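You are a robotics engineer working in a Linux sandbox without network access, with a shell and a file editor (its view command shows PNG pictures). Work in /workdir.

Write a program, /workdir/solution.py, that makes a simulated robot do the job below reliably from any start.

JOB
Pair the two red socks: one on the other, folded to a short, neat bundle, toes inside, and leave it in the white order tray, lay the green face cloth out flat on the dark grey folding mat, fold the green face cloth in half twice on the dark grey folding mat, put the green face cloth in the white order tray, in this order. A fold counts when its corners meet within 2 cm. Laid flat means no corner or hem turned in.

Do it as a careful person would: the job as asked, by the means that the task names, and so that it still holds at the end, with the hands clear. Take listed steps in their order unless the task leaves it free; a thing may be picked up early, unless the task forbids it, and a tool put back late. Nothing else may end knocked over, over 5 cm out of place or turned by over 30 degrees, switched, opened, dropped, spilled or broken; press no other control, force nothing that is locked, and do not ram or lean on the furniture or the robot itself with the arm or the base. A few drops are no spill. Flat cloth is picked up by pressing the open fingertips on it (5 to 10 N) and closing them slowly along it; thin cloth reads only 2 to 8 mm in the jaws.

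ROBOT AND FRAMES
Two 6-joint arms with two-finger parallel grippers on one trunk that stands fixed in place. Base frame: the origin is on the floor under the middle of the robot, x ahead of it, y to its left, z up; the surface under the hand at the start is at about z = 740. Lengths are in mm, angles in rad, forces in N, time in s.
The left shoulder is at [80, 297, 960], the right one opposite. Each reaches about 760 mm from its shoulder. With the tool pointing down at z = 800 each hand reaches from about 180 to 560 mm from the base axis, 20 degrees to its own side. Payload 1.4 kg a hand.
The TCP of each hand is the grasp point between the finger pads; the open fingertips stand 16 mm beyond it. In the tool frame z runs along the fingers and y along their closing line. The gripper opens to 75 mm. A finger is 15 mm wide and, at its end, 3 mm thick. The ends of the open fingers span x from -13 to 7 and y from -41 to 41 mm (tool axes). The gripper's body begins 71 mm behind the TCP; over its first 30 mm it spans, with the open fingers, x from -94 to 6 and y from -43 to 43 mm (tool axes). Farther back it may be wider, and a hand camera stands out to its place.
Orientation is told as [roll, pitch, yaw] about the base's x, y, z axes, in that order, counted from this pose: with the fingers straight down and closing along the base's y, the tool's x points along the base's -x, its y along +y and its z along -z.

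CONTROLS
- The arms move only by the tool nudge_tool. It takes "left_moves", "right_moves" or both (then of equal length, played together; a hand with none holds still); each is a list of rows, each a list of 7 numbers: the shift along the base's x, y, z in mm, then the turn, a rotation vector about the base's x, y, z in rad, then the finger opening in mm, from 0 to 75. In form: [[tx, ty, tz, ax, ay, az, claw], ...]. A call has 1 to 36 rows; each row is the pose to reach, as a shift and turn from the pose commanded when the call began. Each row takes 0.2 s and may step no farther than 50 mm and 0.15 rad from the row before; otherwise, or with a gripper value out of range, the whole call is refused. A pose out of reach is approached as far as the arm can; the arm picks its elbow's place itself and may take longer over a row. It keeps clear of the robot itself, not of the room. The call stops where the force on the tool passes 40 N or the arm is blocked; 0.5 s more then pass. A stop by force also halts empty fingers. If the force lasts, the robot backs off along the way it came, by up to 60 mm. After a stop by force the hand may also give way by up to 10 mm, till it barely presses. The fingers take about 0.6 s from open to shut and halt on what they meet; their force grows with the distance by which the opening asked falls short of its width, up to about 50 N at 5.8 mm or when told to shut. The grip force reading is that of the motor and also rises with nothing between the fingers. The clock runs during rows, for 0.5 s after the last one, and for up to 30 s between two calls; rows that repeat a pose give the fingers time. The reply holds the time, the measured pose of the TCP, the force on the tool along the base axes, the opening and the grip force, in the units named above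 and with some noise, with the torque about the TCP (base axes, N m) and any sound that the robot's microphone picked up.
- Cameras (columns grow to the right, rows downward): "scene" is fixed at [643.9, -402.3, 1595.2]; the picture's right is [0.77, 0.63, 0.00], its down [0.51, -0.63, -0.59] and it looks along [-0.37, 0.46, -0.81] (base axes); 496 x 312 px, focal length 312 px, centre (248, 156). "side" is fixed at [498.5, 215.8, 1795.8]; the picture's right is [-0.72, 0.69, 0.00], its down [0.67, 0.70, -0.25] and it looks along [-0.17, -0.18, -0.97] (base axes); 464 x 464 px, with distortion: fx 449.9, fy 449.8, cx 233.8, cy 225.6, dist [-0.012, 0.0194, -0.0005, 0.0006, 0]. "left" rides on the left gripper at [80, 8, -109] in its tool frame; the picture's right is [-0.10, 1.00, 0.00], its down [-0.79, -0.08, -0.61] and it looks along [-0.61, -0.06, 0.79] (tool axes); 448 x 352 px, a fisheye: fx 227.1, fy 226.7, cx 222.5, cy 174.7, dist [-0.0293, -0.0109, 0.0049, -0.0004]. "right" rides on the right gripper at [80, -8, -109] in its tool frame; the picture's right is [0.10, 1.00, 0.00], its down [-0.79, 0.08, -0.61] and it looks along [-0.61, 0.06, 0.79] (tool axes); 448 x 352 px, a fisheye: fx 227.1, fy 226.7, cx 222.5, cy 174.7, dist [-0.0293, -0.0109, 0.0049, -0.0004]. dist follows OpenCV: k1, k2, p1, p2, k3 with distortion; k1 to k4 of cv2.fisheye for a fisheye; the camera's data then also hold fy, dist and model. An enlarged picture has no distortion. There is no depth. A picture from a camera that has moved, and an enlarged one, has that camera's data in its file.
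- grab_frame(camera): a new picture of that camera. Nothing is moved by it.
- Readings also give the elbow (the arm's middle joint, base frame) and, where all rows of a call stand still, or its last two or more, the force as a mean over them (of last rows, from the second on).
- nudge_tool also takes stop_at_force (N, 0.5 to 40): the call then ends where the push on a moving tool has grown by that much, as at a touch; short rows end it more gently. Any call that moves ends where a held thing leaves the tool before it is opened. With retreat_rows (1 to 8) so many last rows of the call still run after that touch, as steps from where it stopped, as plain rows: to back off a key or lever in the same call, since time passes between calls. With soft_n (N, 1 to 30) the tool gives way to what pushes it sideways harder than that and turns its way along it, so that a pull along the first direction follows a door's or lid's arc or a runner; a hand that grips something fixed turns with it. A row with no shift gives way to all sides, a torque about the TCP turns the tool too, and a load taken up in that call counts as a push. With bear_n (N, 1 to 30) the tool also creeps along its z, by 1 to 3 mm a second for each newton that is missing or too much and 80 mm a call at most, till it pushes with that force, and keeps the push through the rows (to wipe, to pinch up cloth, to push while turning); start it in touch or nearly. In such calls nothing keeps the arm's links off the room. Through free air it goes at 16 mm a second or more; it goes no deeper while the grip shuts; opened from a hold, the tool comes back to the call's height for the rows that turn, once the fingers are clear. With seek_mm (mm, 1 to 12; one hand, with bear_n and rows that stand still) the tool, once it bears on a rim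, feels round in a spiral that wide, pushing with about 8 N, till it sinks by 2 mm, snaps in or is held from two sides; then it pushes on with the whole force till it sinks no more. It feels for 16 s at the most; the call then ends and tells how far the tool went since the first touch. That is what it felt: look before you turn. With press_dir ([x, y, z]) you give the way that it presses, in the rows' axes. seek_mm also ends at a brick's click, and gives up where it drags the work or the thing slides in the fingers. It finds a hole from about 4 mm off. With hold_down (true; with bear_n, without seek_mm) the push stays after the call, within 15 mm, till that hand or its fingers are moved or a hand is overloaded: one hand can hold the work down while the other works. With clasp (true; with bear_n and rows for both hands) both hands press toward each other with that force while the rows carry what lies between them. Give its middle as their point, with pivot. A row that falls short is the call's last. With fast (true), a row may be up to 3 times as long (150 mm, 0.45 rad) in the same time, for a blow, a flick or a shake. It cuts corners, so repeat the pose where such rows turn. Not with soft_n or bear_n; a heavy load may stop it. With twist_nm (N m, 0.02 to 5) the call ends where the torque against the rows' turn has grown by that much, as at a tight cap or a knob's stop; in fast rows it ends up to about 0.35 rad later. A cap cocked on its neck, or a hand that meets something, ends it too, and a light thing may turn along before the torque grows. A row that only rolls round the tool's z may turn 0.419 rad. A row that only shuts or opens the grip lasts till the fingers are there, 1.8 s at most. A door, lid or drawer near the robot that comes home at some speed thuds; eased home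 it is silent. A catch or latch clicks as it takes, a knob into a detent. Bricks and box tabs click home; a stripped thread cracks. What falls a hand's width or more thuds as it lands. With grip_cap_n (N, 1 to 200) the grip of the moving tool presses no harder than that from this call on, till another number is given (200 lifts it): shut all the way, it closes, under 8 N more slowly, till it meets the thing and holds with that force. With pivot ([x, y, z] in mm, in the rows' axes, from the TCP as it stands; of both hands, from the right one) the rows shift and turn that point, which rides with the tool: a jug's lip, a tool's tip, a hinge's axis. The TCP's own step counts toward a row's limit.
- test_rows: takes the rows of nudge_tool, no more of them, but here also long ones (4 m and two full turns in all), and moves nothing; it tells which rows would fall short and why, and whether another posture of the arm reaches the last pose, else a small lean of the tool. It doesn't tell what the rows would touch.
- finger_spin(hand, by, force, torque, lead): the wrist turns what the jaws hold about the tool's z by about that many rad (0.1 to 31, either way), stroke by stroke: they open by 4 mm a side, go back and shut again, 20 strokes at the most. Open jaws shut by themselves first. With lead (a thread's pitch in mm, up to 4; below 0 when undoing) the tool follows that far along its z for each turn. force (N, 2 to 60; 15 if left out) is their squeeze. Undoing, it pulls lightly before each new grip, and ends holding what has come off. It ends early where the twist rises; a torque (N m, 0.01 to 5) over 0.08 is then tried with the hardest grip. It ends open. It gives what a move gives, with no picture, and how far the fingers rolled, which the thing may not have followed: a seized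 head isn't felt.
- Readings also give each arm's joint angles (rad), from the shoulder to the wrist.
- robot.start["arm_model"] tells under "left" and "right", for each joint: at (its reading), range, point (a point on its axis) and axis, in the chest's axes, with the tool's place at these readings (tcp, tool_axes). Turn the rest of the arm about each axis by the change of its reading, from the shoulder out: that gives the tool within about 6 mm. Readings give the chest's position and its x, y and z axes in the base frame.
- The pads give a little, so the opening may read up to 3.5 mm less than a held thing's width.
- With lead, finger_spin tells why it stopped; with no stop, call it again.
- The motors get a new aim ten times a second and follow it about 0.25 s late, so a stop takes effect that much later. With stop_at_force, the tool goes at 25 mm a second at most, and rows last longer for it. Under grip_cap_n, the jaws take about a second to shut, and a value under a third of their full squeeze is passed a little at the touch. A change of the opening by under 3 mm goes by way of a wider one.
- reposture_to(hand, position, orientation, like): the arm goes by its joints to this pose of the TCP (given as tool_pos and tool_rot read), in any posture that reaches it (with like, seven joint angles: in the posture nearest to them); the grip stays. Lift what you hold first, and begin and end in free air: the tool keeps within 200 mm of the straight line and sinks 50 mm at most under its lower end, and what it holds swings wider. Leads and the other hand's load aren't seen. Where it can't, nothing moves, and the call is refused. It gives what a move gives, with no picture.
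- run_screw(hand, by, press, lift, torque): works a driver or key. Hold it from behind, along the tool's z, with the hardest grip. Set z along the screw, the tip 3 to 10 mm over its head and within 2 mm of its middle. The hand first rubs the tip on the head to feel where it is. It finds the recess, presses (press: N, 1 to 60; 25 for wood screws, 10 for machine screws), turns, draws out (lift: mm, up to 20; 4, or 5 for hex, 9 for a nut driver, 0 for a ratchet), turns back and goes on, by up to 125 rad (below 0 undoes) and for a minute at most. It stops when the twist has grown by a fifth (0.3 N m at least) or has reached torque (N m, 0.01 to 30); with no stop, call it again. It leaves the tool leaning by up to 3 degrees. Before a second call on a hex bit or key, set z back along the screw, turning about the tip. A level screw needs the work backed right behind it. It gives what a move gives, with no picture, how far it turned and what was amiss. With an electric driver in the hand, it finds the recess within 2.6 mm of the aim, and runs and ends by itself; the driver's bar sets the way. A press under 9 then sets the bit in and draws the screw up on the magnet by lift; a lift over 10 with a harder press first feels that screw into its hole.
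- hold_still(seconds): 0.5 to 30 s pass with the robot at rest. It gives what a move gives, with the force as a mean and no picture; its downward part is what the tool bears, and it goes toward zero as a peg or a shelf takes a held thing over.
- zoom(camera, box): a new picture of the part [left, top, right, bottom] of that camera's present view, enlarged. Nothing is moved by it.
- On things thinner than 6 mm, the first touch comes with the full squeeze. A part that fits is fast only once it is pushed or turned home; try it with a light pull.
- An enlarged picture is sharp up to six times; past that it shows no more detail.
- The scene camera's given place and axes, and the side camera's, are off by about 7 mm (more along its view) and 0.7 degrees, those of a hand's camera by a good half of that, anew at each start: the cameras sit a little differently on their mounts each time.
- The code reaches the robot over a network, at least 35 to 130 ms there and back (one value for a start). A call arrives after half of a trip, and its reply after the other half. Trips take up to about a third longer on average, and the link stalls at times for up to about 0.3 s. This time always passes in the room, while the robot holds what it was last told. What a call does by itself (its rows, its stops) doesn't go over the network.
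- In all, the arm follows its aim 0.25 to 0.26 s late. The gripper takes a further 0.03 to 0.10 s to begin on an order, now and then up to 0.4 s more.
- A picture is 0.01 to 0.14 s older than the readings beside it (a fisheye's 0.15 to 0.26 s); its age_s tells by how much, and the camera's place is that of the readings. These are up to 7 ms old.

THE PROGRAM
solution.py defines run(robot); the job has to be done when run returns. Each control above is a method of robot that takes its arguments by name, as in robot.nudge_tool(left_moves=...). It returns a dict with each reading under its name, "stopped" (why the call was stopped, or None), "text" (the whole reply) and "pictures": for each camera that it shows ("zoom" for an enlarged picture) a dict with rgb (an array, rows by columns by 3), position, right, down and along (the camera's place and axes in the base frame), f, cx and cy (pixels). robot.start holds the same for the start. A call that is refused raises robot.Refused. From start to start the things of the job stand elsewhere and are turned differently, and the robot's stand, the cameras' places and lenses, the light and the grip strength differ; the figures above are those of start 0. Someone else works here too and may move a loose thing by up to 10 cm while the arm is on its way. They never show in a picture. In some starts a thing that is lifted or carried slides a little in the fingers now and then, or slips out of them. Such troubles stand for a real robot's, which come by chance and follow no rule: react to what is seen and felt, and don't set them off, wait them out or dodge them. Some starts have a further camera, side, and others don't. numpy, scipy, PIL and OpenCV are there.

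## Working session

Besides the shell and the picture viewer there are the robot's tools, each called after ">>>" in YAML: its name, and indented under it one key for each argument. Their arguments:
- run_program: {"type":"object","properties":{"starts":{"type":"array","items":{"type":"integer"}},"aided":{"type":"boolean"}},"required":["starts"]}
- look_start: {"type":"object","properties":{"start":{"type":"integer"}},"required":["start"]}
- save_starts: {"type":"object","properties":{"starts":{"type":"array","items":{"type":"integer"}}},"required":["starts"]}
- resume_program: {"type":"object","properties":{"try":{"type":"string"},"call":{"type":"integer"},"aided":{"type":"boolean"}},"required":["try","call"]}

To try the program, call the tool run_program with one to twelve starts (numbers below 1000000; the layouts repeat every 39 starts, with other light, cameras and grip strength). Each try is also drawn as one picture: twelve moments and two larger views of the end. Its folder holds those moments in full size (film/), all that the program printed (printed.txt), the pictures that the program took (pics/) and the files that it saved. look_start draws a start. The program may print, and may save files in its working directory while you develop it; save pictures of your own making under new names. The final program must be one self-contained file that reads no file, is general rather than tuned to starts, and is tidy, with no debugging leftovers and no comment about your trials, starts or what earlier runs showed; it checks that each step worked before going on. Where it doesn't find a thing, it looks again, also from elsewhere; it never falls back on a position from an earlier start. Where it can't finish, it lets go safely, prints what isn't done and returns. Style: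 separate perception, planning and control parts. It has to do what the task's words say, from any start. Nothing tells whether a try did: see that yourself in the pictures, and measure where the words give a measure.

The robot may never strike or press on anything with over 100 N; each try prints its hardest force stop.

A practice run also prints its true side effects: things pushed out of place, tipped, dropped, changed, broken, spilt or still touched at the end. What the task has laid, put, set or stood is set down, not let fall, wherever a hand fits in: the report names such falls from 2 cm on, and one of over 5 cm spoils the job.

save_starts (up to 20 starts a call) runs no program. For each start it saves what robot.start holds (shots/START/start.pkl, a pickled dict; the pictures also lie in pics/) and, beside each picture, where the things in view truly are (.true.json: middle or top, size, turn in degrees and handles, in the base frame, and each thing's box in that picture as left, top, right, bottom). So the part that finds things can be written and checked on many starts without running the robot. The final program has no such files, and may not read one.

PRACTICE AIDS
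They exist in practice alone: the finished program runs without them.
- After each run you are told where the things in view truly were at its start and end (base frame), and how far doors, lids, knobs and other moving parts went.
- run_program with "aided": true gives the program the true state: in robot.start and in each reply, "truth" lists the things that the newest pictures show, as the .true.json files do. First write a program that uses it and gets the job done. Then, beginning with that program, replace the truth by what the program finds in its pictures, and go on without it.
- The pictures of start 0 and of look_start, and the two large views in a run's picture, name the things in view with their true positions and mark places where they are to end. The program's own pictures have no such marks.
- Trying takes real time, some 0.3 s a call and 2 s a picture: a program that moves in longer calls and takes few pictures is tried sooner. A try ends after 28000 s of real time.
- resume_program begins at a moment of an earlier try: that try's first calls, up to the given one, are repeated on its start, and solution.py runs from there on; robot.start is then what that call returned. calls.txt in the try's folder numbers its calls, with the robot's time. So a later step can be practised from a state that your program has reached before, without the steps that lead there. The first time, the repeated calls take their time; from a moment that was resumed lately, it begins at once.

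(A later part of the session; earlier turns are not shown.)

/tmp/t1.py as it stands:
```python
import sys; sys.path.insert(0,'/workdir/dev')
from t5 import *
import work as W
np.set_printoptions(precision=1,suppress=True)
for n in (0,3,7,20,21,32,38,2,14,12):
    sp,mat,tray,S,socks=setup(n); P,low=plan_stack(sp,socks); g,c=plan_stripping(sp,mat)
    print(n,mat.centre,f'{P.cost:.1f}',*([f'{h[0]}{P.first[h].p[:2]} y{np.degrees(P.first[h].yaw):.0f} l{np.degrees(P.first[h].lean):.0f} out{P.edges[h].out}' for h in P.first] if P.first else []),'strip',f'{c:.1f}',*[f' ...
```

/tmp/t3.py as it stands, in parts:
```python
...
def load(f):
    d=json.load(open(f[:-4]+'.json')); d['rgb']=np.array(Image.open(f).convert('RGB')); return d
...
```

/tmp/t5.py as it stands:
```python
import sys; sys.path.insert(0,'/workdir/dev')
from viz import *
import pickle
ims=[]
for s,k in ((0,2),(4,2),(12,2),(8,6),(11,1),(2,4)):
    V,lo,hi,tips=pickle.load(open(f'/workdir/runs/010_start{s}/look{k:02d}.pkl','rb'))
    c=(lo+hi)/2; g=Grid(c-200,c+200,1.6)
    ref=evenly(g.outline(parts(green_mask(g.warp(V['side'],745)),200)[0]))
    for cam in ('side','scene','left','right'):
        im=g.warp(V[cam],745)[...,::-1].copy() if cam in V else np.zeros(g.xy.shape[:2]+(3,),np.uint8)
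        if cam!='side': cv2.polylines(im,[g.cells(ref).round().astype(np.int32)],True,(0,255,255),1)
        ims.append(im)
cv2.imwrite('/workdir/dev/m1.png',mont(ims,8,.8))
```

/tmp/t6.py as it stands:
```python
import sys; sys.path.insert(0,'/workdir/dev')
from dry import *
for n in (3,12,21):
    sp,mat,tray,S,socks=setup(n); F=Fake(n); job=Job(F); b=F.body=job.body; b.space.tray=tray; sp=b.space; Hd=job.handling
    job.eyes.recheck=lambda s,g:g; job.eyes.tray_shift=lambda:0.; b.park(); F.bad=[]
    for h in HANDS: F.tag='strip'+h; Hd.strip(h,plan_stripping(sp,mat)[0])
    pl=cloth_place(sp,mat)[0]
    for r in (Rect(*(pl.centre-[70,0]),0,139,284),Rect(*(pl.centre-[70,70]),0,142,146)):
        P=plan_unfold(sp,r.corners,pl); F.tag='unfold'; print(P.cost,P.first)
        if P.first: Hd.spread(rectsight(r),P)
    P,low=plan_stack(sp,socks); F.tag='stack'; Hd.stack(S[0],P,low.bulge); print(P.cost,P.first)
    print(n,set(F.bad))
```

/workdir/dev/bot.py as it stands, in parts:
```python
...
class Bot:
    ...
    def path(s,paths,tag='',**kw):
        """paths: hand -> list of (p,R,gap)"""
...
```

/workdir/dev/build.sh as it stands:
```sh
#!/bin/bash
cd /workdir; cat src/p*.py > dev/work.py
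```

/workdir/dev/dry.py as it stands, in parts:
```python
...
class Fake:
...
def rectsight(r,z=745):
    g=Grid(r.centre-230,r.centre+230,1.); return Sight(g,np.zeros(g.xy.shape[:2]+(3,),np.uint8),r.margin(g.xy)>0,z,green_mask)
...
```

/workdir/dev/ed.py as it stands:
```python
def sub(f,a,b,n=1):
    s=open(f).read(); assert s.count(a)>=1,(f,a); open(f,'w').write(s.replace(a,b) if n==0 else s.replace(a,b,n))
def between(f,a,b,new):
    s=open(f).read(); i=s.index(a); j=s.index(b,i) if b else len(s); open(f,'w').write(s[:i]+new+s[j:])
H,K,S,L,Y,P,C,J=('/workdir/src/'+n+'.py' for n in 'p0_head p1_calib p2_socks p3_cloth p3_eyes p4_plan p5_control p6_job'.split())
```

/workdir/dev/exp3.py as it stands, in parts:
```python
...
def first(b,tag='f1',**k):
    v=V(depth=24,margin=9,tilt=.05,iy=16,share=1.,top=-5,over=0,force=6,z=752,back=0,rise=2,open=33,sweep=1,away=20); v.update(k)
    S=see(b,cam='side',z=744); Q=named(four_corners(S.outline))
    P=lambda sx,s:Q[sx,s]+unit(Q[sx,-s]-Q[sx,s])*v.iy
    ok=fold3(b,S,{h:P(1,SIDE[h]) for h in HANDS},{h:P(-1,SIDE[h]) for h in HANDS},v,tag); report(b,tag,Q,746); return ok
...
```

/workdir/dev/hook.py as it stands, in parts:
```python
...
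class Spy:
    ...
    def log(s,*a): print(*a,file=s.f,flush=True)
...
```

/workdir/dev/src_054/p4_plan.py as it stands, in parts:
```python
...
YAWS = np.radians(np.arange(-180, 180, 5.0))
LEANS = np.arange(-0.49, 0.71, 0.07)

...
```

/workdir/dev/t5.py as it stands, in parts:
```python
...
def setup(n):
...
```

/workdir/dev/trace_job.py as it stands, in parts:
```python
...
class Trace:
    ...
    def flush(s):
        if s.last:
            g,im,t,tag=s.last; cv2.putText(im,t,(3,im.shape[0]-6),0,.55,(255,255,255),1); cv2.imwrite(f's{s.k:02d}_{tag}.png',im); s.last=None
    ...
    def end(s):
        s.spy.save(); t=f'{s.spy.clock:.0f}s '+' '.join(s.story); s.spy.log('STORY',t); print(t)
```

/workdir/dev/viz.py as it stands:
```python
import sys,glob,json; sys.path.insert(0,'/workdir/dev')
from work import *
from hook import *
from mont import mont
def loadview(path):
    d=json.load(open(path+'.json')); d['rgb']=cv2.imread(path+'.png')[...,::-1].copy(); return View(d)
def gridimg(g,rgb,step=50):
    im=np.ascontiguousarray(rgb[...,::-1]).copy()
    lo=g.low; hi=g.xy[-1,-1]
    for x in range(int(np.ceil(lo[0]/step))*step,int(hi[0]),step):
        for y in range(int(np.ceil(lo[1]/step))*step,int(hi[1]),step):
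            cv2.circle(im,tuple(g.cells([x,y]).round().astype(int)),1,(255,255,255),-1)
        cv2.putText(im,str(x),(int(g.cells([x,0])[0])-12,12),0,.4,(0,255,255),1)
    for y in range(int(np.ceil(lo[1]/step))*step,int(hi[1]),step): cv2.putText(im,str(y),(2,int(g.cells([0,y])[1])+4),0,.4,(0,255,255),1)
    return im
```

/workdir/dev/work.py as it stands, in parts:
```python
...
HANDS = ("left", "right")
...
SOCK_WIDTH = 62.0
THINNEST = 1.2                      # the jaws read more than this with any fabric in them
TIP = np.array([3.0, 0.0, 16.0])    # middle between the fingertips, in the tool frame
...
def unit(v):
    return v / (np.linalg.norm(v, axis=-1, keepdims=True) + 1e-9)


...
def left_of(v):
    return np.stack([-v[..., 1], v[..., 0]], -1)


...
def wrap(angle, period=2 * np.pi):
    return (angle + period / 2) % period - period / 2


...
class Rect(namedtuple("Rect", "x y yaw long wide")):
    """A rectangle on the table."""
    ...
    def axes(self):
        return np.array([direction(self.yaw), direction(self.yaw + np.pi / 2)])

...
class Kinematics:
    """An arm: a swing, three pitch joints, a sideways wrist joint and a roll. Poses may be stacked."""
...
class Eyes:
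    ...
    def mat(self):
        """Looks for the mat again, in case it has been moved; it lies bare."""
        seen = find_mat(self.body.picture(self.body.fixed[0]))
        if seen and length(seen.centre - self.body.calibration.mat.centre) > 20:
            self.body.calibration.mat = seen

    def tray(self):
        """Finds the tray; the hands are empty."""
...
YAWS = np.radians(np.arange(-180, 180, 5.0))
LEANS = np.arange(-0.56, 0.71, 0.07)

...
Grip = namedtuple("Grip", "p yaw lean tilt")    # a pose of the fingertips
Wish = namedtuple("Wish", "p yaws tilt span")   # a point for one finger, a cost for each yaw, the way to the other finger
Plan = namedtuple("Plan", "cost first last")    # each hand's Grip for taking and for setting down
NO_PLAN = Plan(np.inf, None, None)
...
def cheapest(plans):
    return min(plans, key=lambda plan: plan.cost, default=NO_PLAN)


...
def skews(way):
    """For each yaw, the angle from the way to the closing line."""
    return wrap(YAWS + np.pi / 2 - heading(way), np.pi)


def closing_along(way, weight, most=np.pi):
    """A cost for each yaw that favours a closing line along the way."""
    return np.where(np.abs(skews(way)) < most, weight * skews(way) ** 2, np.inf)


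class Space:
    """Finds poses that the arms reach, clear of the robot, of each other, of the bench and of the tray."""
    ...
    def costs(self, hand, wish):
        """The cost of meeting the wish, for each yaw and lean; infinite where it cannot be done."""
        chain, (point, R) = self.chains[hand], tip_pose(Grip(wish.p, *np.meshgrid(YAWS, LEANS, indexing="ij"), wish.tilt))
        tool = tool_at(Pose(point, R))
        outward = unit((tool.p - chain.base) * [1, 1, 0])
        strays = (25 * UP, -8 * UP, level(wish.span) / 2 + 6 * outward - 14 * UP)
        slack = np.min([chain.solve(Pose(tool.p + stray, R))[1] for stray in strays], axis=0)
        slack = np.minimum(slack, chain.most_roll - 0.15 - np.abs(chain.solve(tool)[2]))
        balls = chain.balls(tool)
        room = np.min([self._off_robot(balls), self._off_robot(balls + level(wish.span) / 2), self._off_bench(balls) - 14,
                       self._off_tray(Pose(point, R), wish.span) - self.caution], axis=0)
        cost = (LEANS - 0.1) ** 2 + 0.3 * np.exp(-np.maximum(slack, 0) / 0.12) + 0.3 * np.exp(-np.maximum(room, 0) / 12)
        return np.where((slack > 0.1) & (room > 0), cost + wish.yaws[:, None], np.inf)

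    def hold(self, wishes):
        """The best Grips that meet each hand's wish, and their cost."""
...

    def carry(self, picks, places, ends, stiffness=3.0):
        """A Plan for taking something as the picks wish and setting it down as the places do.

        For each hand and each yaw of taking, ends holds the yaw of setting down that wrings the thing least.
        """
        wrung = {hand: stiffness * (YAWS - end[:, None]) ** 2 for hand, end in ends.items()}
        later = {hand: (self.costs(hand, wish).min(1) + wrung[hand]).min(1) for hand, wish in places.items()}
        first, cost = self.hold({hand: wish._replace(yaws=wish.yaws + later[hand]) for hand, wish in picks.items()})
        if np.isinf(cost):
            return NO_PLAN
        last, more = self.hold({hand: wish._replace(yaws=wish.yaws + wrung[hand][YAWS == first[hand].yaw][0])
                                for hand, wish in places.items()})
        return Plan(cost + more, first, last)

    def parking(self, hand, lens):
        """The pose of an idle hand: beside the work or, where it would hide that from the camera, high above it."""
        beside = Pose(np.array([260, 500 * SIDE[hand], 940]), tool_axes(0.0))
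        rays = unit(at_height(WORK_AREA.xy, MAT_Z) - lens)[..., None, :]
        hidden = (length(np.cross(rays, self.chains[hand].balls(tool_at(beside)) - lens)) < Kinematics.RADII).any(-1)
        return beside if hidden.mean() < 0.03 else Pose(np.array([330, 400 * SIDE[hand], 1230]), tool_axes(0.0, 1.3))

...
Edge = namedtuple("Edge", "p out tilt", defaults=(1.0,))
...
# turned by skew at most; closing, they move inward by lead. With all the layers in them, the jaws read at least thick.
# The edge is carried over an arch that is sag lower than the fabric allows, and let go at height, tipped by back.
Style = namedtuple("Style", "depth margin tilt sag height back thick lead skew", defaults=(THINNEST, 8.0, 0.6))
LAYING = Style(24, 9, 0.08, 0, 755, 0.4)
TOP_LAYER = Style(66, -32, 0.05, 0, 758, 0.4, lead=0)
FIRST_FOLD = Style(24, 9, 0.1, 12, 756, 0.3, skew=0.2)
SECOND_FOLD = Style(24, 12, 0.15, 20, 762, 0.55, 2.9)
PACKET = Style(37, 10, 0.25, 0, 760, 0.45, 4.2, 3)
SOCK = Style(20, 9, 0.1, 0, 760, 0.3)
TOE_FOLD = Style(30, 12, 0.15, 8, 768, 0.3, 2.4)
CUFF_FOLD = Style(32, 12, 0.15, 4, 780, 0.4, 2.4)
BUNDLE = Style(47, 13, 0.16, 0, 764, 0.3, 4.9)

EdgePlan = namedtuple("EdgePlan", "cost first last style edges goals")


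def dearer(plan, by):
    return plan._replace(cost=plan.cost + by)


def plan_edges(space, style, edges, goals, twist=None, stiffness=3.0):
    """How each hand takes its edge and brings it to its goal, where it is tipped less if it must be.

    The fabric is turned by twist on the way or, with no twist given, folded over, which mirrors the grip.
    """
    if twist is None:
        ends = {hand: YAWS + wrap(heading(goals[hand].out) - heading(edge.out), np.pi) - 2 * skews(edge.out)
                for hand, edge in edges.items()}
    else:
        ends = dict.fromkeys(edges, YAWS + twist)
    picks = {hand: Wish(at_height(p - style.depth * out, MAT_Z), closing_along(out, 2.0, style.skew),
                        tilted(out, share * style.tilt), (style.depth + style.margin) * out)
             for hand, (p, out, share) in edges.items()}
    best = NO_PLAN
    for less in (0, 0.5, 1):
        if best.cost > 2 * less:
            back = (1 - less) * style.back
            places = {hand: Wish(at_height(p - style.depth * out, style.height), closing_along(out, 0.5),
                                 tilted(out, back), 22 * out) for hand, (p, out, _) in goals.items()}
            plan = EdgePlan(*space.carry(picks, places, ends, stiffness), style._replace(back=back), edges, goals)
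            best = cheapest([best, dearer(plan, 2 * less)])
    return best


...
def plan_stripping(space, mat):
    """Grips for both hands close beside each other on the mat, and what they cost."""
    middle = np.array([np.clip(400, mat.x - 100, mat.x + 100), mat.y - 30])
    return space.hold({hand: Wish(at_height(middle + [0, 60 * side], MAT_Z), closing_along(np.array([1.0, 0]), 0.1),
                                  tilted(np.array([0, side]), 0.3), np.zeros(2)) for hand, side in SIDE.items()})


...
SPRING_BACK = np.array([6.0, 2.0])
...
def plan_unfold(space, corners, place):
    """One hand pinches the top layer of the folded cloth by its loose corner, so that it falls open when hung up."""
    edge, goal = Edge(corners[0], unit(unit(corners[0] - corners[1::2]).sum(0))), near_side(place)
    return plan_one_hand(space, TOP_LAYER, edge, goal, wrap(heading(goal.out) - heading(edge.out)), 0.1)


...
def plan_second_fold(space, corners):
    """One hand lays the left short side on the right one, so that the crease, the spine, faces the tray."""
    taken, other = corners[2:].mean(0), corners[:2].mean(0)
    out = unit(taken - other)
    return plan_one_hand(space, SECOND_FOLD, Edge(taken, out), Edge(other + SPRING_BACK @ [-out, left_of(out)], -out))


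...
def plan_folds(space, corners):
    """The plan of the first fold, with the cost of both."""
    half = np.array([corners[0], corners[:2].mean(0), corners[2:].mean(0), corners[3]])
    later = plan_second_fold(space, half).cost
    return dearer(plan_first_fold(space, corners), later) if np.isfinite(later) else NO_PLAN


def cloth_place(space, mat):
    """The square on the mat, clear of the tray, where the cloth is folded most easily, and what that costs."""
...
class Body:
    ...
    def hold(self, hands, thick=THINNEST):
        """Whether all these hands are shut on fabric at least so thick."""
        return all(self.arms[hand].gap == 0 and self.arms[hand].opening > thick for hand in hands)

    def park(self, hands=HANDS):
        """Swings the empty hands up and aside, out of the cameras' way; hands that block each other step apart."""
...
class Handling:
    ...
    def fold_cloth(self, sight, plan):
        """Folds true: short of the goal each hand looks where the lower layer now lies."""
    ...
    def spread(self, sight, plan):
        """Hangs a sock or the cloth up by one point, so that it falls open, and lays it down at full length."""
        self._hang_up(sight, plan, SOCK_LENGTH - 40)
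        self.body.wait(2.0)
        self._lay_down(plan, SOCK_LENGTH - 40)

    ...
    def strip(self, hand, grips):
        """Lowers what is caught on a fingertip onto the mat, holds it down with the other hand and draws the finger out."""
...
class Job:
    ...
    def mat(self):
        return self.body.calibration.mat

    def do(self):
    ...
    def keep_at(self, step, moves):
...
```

View /workdir/dev/m1.png

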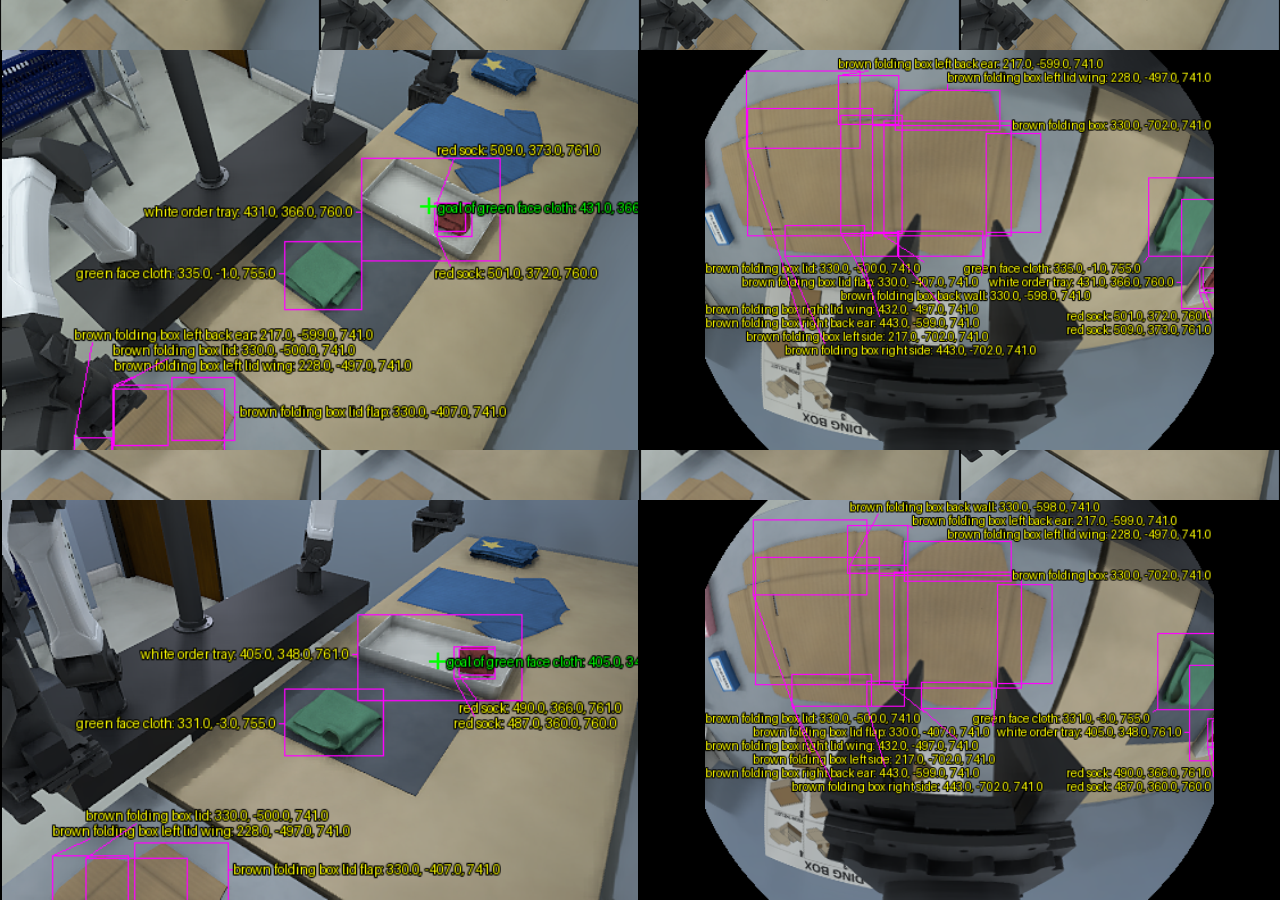

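```bash
cd /workdir; for d in runs/05[345]*; do awk -v d=$(basename $d) '/DO f2/{s=$5" "$6" "$7" "$8; f=1} f&&/^aim/{a=$0} f&&/ABOVE/{print d, s, a, $3,$4,$5,$6,$7; f=0}' $d/log.txt; done | cut -c1-130
```

```text
053_start1096 r[341. 178.8]y20l36>[352.1 -52.8]y-15 edges  153 140 138 157 t8
053_start1098 l[346.5 197.3]y0l4>[343.7 -41.4]y-5 edges  145 138 143 152 t12
053_start1101 l[376.1 183.1]y10l8>[377.1 -57. ]y-10  137 141 141 151 t7
053_start1107 r[335.2 199.5]y25l40>[358.9 -36.9]y-10 edges  155 143 141 158 t10
053_start1112 r[331.9 34. ]y0l8>[ 332.6  149 142 144 153 t9
053_start1116 r[319. 88.8]y-5l12>[ 309.9 -147.3]y0  146 293 141 285 t6
053_start1116 r[339.3 71.6]y0l12>[ 344.4 -162.5]y0  141 149 146 154 t6
053_start1120 r[381.3 137.4]y10l36>[380.5 -95. ]y-10  139 141 143 155 t15
053_start1120 r[388.5 138.6]y10l40>[389.3 -96.3]y-10 edges  141 290 139 277 t6
053_start1120 r[396.7 146.9]y15l40>[388.4 -84.8]y-15 edges  136 144 150 159 t4
053_start1121 r[348.3 44.6]y0l8>[ 363.4 -195.3]y5  140 145 139 156 t7
053_start1124 l[334.5 197.5]y-30l-24>[337.8 -42.8]y25 edges  142 144 144 154 t12
053_start1129 r[388.6 93.3]y5l24>[ 387.6 -140.1]y-5  142 142 144 154 t9
053_start1130 l[329.9 248.1]y0l4>[330.1 8.7]y0 edges  147 144 147 156 t7
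054_start1172 r[357.3 90.1]y0l24>[ 339.4 -165.7]y-5  138 299 157 279 t8
054_start1178 r[378.8 67.9]y0l20>[ 374.7 -184.7]y0 aim [-1. 11.] 0.008 140 150 146 161 t10
054_start1180 r[357.8 87.7]y5l20>[ 359.1 -167.7]y0 aim [-1. 11.] 0.009 145 156 151 149 t8
054_start1186 r[337.4 93.9]y10l20>[ 363.3 -156.2]y5 aim [-1.  8.] 0.012 144 148 139 158 t7
054_start1188 r[390. 138.7]y10l36>[ 375.4 -115.4]y-15 aim [-1. 14.] 0.008 151 150 150 153 t18
054_start1193 r[346.4 141.5]y5l36>[ 328.1 -114.8]y-10 aim [ 4. 16.] 0.008 137 152 144 160 t6
054_start1196 r[329.2 208.1]y25l40>[333.1 -45.4]y-20 edges aim [ 6. 15.] 0.008 155 150 148 159 t10
054_start1203 r[358. 197.1]y25l40>[369.7 -58.9]y-15 edges aim [ 4. 15.] 0.008 155 152 146 155 t14
055_start1299 l[378.8 229.7]y5l8>[382.9 -14.3]y-5 edges aim [1. 2.] 0.020 145 144 145 156 t6
055_start1308 r[325.5 30. ]y0l4>[ 321.6 aim [0. 8.] 0.006 140 146 144 154 t3
```

```bash
cd /workdir; cat > /tmp/t7.py <<'EOF'
import sys; sys.path.insert(0,'/workdir/dev')
from t5 import *
def d(P):
    if P.first is None: return 'inf'
    (h,a),(z,)=*P.first.items(),P.last.values()
    return f'{h[0]} {P.cost:.1f} y{np.degrees(a.yaw):.0f} l{np.degrees(a.lean):.0f} > y{np.degrees(z.yaw):.0f} l{np.degrees(z.lean):.0f} b{P.style.back:.2f}'
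seen=set()
for n in range(39):
    st=pickle.load(open(f'/workdir/shots/{n}/start.pkl','rb'))
    T=json.load(open(glob.glob(f'/workdir/shots/{n}/**/*side.true.json',recursive=True)[0])); T=T if isinstance(T,list) else T['things']
    t=[t for t in T if t['name']=='white order tray' and 'top' in t][0]; tray=Rect(*t['top'][:2],wrap(np.radians(t['yaw']-90),np.pi),340,210)
    t=[t for t in T if 'mat' in t['name']][0]; c=t.get('top') or t.get('middle'); mat=Rect(*c[:2],np.pi/2,390,330)._replace(yaw=0,long=330,wide=390) if 0 else Rect(*c[:2],0,390,330)
    if tuple(c[:2]) in seen: continue
    seen.add(tuple(c[:2]))
    sp=Space({h:Kinematics(st['arm_model'][h],np.array(st['chest position'])) for h in HANDS}); sp.tray=tray
    pl,ease=cloth_place(sp,mat); r=Rect(*(pl.centre-68*pl.axes[0]),0,139,286); q=r.corners
    taken, other = q[2:].mean(0), q[:2].mean(0); out=unit(taken-other)
    R=[plan_edges(sp,SECOND_FOLD,{h:Edge(taken,out)},{h:Edge(other + SPRING_BACK @ [-out, left_of(out)], -out)}) for h in HANDS]
    print(n,mat.centre,'tray',round(tray.y-mat.y),'place',pl.centre,f'{ease:.1f}',' | '.join(map(d,R)),flush=True)
EOF
python /tmp/t7.py
```

```text
0 [350. 130.] tray 269 place [406. 106.] 1.5 l 0.6 y5 l4 > y-10 l20 b0.55 | inf
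1 [500. -70.] tray 285 place [448. -70.] 1.5 l 3.1 y5 l8 > y-10 l40 b0.00 | r 0.2 y0 l12 > y0 l4 b0.55
2 [450. -20.] tray 285 place [416. -20.] 1.1 l 2.2 y10 l8 > y-15 l36 b0.28 | r 0.3 y0 l20 > y0 l4 b0.55
3 [350.  80.] tray 286 place [400.  80.] 1.9 l 0.9 y10 l8 > y-15 l24 b0.55 | r 1.1 y25 l40 > y-20 l4 b0.55
4 [400.  80.] tray 243 place [408.  56.] 1.6 l 1.0 y10 l4 > y-15 l32 b0.55 | r 0.8 y15 l36 > y-15 l8 b0.55
5 [500.  30.] tray 287 place [448.  22.] 1.5 l 1.5 y15 l12 > y-25 l40 b0.55 | r 0.5 y5 l36 > y-5 l8 b0.55
6 [450.  80.] tray 285 place [416.  80.] 1.6 l 0.8 y5 l8 > y-10 l28 b0.55 | r 1.1 y25 l40 > y-20 l8 b0.55
8 [500. -20.] tray 285 place [448. -28.] 1.3 l 2.3 y10 l8 > y-20 l40 b0.28 | r 0.2 y0 l24 > y0 l4 b0.55
9 [500.  80.] tray 285 place [448.  80.] 1.9 l 0.8 y5 l8 > y-10 l32 b0.55 | inf
11 [450. 130.] tray 311 place [422. 130.] 1.2 l 0.3 y5 l12 > y-5 l20 b0.55 | inf
12 [500. 130.] tray 285 place [448. 122.] 1.6 l 0.4 y0 l4 > y0 l24 b0.55 | inf
14 [400. 130.] tray 285 place [420. 130.] 1.3 l 0.4 y0 l4 > y0 l20 b0.55 | inf
20 [350. -70.] tray 287 place [400. -70.] 1.2 l 3.1 y10 l8 > y-15 l28 b0.00 | r 0.1 y0 l8 > y0 l4 b0.55
23 [450.  30.] tray 285 place [416.  22.] 1.2 l 1.5 y10 l8 > y-20 l40 b0.55 | r 0.4 y5 l32 > y-5 l4 b0.55
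24 [400. -20.] tray 261 place [402. -44.] 1.1 l 2.7 y5 l8 > y-10 l24 b0.00 | r 0.2 y0 l12 > y0 l4 b0.55
```

```bash
cd /workdir; diff -q solution.py dev/sol_055.py
```

```text
(no output)
```

```bash
cd /workdir; cp -r src dev/src_055; cat > /tmp/e2.py <<'EOF'
import sys; sys.path.insert(0,'/workdir/dev')
from ed import *
sub(H,"THINNEST = 1.2 ","THINNEST = 1.0 ")
sub(P,"LEANS = np.arange(-0.56, 0.71, 0.07)","LEANS = np.arange(-0.49, 0.71, 0.07)")
sub(P,'''Wish = namedtuple("Wish", "p yaws tilt span")   # a point for one finger, a cost for each yaw, the way to the other finger''',
      '''Wish = namedtuple("Wish", "p bias tilt span")   # one finger's point, costs by yaw and lean, the way to the other finger''')
sub(P,"    return np.where(np.abs(skews(way)) < most, weight * skews(way) ** 2, np.inf)","    return np.where(np.abs(skews(way)) < most, weight * skews(way) ** 2, np.inf)[:, None]")
sub(P,"cost + wish.yaws[:, None], np.inf)","cost + wish.bias, np.inf)")
between(P,"    def carry(self, picks","    def parking(",'''    def carry(self, picks, places, ends, stiffness, steady):
        """A Plan for taking something as the picks wish and setting it down as the places do.

        For each hand and each yaw of taking, ends holds the yaw of setting down that wrings the thing least.
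        Straying from that is weighed by stiffness, and a change of lean, which skews the thing, by steady.
        """
        wrung = {hand: stiffness * (YAWS - end[:, None])[..., None] ** 2 for hand, end in ends.items()}
        skewed = steady * (LEANS - LEANS[:, None]) ** 2
        later = {hand: ((self.costs(hand, wish)[:, None] + skewed).min(-1) + wrung[hand]).min(1)
                 for hand, wish in places.items()}
        first, cost = self.hold({hand: wish._replace(bias=wish.bias + later[hand]) for hand, wish in picks.items()})
        if np.isinf(cost):
            return NO_PLAN
        strain = {hand: wrung[hand][YAWS == grip.yaw][0] + skewed[LEANS == grip.lean] for hand, grip in first.items()}
        last, more = self.hold({hand: wish._replace(bias=wish.bias + strain[hand]) for hand, wish in places.items()})
        return Plan(cost + more, first, last)

''')
between(P,"# The edge is carried over an arch","EdgePlan = ",'''# The edge is carried over an arch that is sag lower than the fabric allows, and let go at height, tipped by back.
# How much it matters that the hand keeps its lean on the way is told by steady.
Style = namedtuple("Style", "depth margin tilt sag height back thick lead skew steady",
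                   defaults=(THINNEST, 8.0, 0.6, 0.0))
LAYING = Style(24, 9, 0.08, 0, 755, 0.4)
TOP_LAYER = Style(100, -36, 0.0, 0, 758, 0.4, lead=-32)
FIRST_FOLD = Style(24, 9, 0.1, 12, 756, 0.3, skew=0.2)
SECOND_FOLD = Style(24, 12, 0.15, 20, 762, 0.55, 2.9, steady=4)
PACKET = Style(37, 10, 0.25, 0, 760, 0.45, 4.2, 3)
SOCK = Style(20, 9, 0.1, 0, 760, 0.3, steady=2)
TOE_FOLD = Style(30, 12, 0.15, 8, 768, 0.3, 2.4)
CUFF_FOLD = Style(32, 12, 0.15, 4, 780, 0.4, 2.4)
BUNDLE = Style(47, 13, 0.16, 0, 764, 0.3, 4.9)

''')
sub(P,"""            plan = EdgePlan(*space.carry(picks, places, ends, stiffness), style._replace(back=back), edges, goals)
            best = cheapest([best, dearer(plan, 2 * less)])""","""            plan = space.carry(picks, places, ends, stiffness, style.steady)
            best = cheapest([best, dearer(EdgePlan(*plan, style._replace(back=back), edges, goals), 2 * less)])""")
EOF
python /tmp/e2.py && bash dev/build.sh && (python /tmp/t7.py > /tmp/o7.txt & sed -i 's/ out{P.edges\[h\].out}/>{np.degrees(P.last[h].lean):.0f} out{P.edges[h].out}/' /tmp/t1.py; python /tmp/t1.py | cut -c1-130; wait; cat /tmp/o7.txt)
```

```text
0 [350. 130.] 2.8 l[312.6 254.6] y-85 l0>0 out[-1.  0.] r[226.4  54.9] y-50 l-28>-16 out[-0.9 -0.5] strip 0.1 y40 l8 y70 l8
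3 [350.  80.] 2.9 l[320.1 197.8] y0 l8>8 out[0. 1.] r[211.3 -16.8] y-20 l-28>-16 out[-0.3 -0.9] strip 0.1 y55 l0 y110 l12
7 [350.  80.] 2.4 l[321.2 216.4] y20 l28>20 out[-0.  1.] r[227.8  13.3] y-55 l-24>-16 out[-0.8 -0.6] strip 0.1 y55 l0 y110 l12
20 [350. -70.] inf strip 0.1 y-60 l8 y-45 l8
21 [350. -70.] 2.9 l[314.   49.7] y0 l4>4 out[-0.  1.] r[ 207.3 -170.6] y-20 l-28>-16 out[-0.3 -1. ] strip 0.1 y-115 l12 y-50 l4
32 [350.  80.] 3.9 l[303.2 198.1] y-90 l4>4 out[-1.  0.] r[205.9  -8.4] y-25 l-28>-16 out[-0.3 -1. ] strip 0.1 y35 l8 y75 l8
38 [350. 130.] 3.4 l[316.6 266.1] y-90 l4>4 out[-1.  0.] r[218.1  45.5] y-35 l-28>-16 out[-0.6 -0.8] strip 0.1 y55 l0 y110 l12
2 [450. -20.] 0.7 l[578.   72.1] y0 l20>16 out[0. 1.] r[ 463.1 -136.4] y-55 l4>4 out[-0.8 -0.5] strip 0.1 y40 l8 y70 l8
14 [400. 130.] 2.9 l[355.9 264. ] y-90 l4>4 out[-1.  0.] r[252.5  45.5] y-50 l-16>-8 out[-0.8 -0.5] strip 0.1 y55 l0 y110 l12
12 [500. 130.] 1.2 l[631.2 232.1] y0 l24>16 out[0. 1.] r[514.8  20.3] y135 l0>0 out[-0.8 -0.5] strip 0.1 y55 l0 y110 l12
Still running in the background as job /tmp/bash_jobs.1000/73932437c4cd (pid 10772).
```

```bash
cat /tmp/o7.txt; ps aux | grep t7.py | head -3
```

```text
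0 [350. 130.] tray 269 place [406. 106.] 1.6 l 0.7 y5 l16 > y-10 l20 b0.55 | inf
1 [500. -70.] tray 285 place [448. -70.] 1.5 l 3.2 y10 l32 > y-15 l36 b0.00 | r 0.2 y0 l12 > y0 l12 b0.55
2 [450. -20.] tray 285 place [422. -28.] 1.1 l 2.4 y15 l32 > y-20 l36 b0.28 | r 0.3 y0 l20 > y0 l16 b0.55
3 [350.  80.] tray 286 place [400.  80.] 2.0 l 1.0 y10 l20 > y-15 l24 b0.55 | r 1.9 y30 l36 > y-30 l28 b0.55
4 [400.  80.] tray 243 place [408.  56.] 2.1 l 1.3 y0 l12 > y0 l16 b0.28 | r 1.4 y20 l36 > y-20 l28 b0.55
5 [500.  30.] tray 287 place [448.  22.] 1.9 l 1.9 y10 l24 > y-15 l28 b0.28 | r 0.9 y15 l32 > y-15 l28 b0.55
6 [450.  80.] tray 285 place [416.  80.] 1.8 l 0.9 y5 l24 > y-10 l28 b0.55 | r 1.7 y25 l40 > y-25 l32 b0.55
8 [500. -20.] tray 285 place [448. -28.] 1.4 l 2.6 y15 l32 > y-20 l40 b0.28 | r 0.4 y0 l24 > y0 l20 b0.55
9 [500.  80.] tray 285 place [448.  80.] 2.1 l 1.0 y5 l28 > y-10 l32 b0.55 | inf
11 [450. 130.] tray 311 place [416. 130.] 1.2 l 0.3 y5 l16 > y-5 l16 b0.55 | inf
12 [500. 130.] tray 285 place [448. 122.] 1.7 l 0.5 y5 l20 > y-5 l24 b0.55 | inf
14 [400. 130.] tray 285 place [420. 130.] 1.4 l 0.5 y0 l16 > y0 l20 b0.55 | inf
20 [350. -70.] tray 287 place [400. -70.] 1.2 l 3.2 y10 l24 > y-15 l28 b0.00 | r 0.2 y0 l4 > y0 l4 b0.55
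23 [450.  30.] tray 285 place [416.  22.] 1.5 l 1.7 y15 l32 > y-20 l40 b0.55 | r 0.8 y5 l32 > y-5 l24 b0.55
24 [400. -20.] tray 261 place [402. -44.] 1.2 l 2.8 y5 l20 > y-10 l24 b0.00 | r 0.2 y0 l12 > y0 l8 b0.55
agent    10910  0.0  0.0   4320  2616 ?        S    01:24   0:00 grep t7.py
```

```bash
cd /workdir; python - <<'EOF'
import sys; sys.path.insert(0,'/workdir/dev')
from ed import *
sub(P,"skewed = steady * (LEANS - LEANS[:, None]) ** 2","skewed = steady * np.maximum(np.abs(LEANS - LEANS[:, None]) - 0.15, 0) ** 2")
sub(P,"and a change of lean, which skews","and a marked change of lean, which skews")
sub(P,"2.9, steady=4)","2.9, steady=7)")
sub(P,"0.3, steady=2)","0.3, steady=3)")
EOF
bash dev/build.sh; cat > dev/sol_056.py <<'EOF'
import sys; sys.path.insert(0,'/workdir/dev')
from trace_job import *
import work as W
def run(robot):
    n=Spy(robot).number
    T=Trace(robot,side=n%4!=2,cached=False); T.limit=2900; job=T.job
    try:
        job.do(); T.story.append('OK')
        f0=W.is_folded; st={'left':1}
        def f(sight,corners,folds,slack=0.0):
            r=f0(sight,corners,folds,slack)
            if r and st['left']: st['left']=0; T.story.append('REJECT'); return False
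            return r
        W.is_folded=f; T.inspects=False
        if n%3: job.keep_at(job.cloth_step,48); T.story.append('OK2')
    except Unfinished as e: T.story.append(f'FAIL({e})')
    except Exception: T.spy.log(traceback.format_exc()); T.story.append('CRASH')
    pickle.dump((T.b.calibration,None),open(f'/workdir/dev/cal_{n}.pkl','wb')); T.flush(); T.end()
EOF
cp dev/sol_056.py solution.py; timeout 100 python /tmp/t6.py 2>&1 | sed 's/np.float64//g; s/array//g' | cut -c1-160 | tail -8; python -c "
for l in (3,4,5,6,9,21,23,32,38,14,2,7): print(l,[n for n in range(1326,1480) if n%39==l])"
```

```text
3 [1329, 1368, 1407, 1446]
4 [1330, 1369, 1408, 1447]
5 [1331, 1370, 1409, 1448]
6 [1332, 1371, 1410, 1449]
9 [1335, 1374, 1413, 1452]
21 [1347, 1386, 1425, 1464]
23 [1349, 1388, 1427, 1466]
32 [1358, 1397, 1436, 1475]
38 [1364, 1403, 1442]
14 [1340, 1379, 1418, 1457]
2 [1328, 1367, 1406, 1445]
7 [1333, 1372, 1411, 1450]
```

```bash
cd /workdir; cat > /tmp/t8.py <<'EOF'
import sys; sys.path.insert(0,'/workdir/dev')
from dry import *
t=time.time(); n=3
sp,mat,tray,S,socks=setup(n); F=Fake(n); job=Job(F); b=F.body=job.body; b.space.tray=tray; sp=b.space; Hd=job.handling
job.eyes.recheck=lambda s,g:g; job.eyes.tray_shift=lambda:0.; job.eyes.aim=lambda *a:np.zeros(3); b.park(); F.bad=[]
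pl=Rect(400,80,0,278,278)
r=Rect(330,80,0,139,284); P=plan_second_fold(sp,r.corners); print(P.cost,P.first,P.last,time.time()-t,flush=True); Hd.fold_cloth(rectsight(r),P)
r=Rect(*(tray.centre-[80,0]),0,142,146); P=plan_unfold(sp,r.corners,pl); print(P.cost,P.first,time.time()-t,flush=True); Hd.spread(rectsight(r),P)
P=plan_folds(sp,pl.corners); print(P.cost,time.time()-t,flush=True); Hd.strip('left',plan_stripping(sp,mat)[0]); print(F.bad)
EOF
timeout 60 python /tmp/t8.py 2>&1 | sed 's/np.float64//g; s/array//g' | cut -c1-330; uptime
```

```text
0.9543414129057101 {'left': Grip(p=([330., 198., 742.]), yaw=(0.17453292519943295), lean=(0.28), tilt=([-0.,  0.,  0.]))} {'left': Grip(p=([328., -44., 762.]), yaw=(-0.2617993877991494), lean=(0.42000000000000015), tilt=([ 1., -0.,  0.]))} 0.3794896602630615
0.07307911551051816 {'left': Grip(p=([351., 364., 742.]), yaw=(-0.7853981633974483), lean=(5.551115123125783e-17), tilt=([ 0., -0.,  0.]))} 0.6406023502349854
1.7252131583958548 1.3199830055236816
[]
 01:26:13 up 13:07,  0 users,  load average: 0.75, 0.51, 0.56
```

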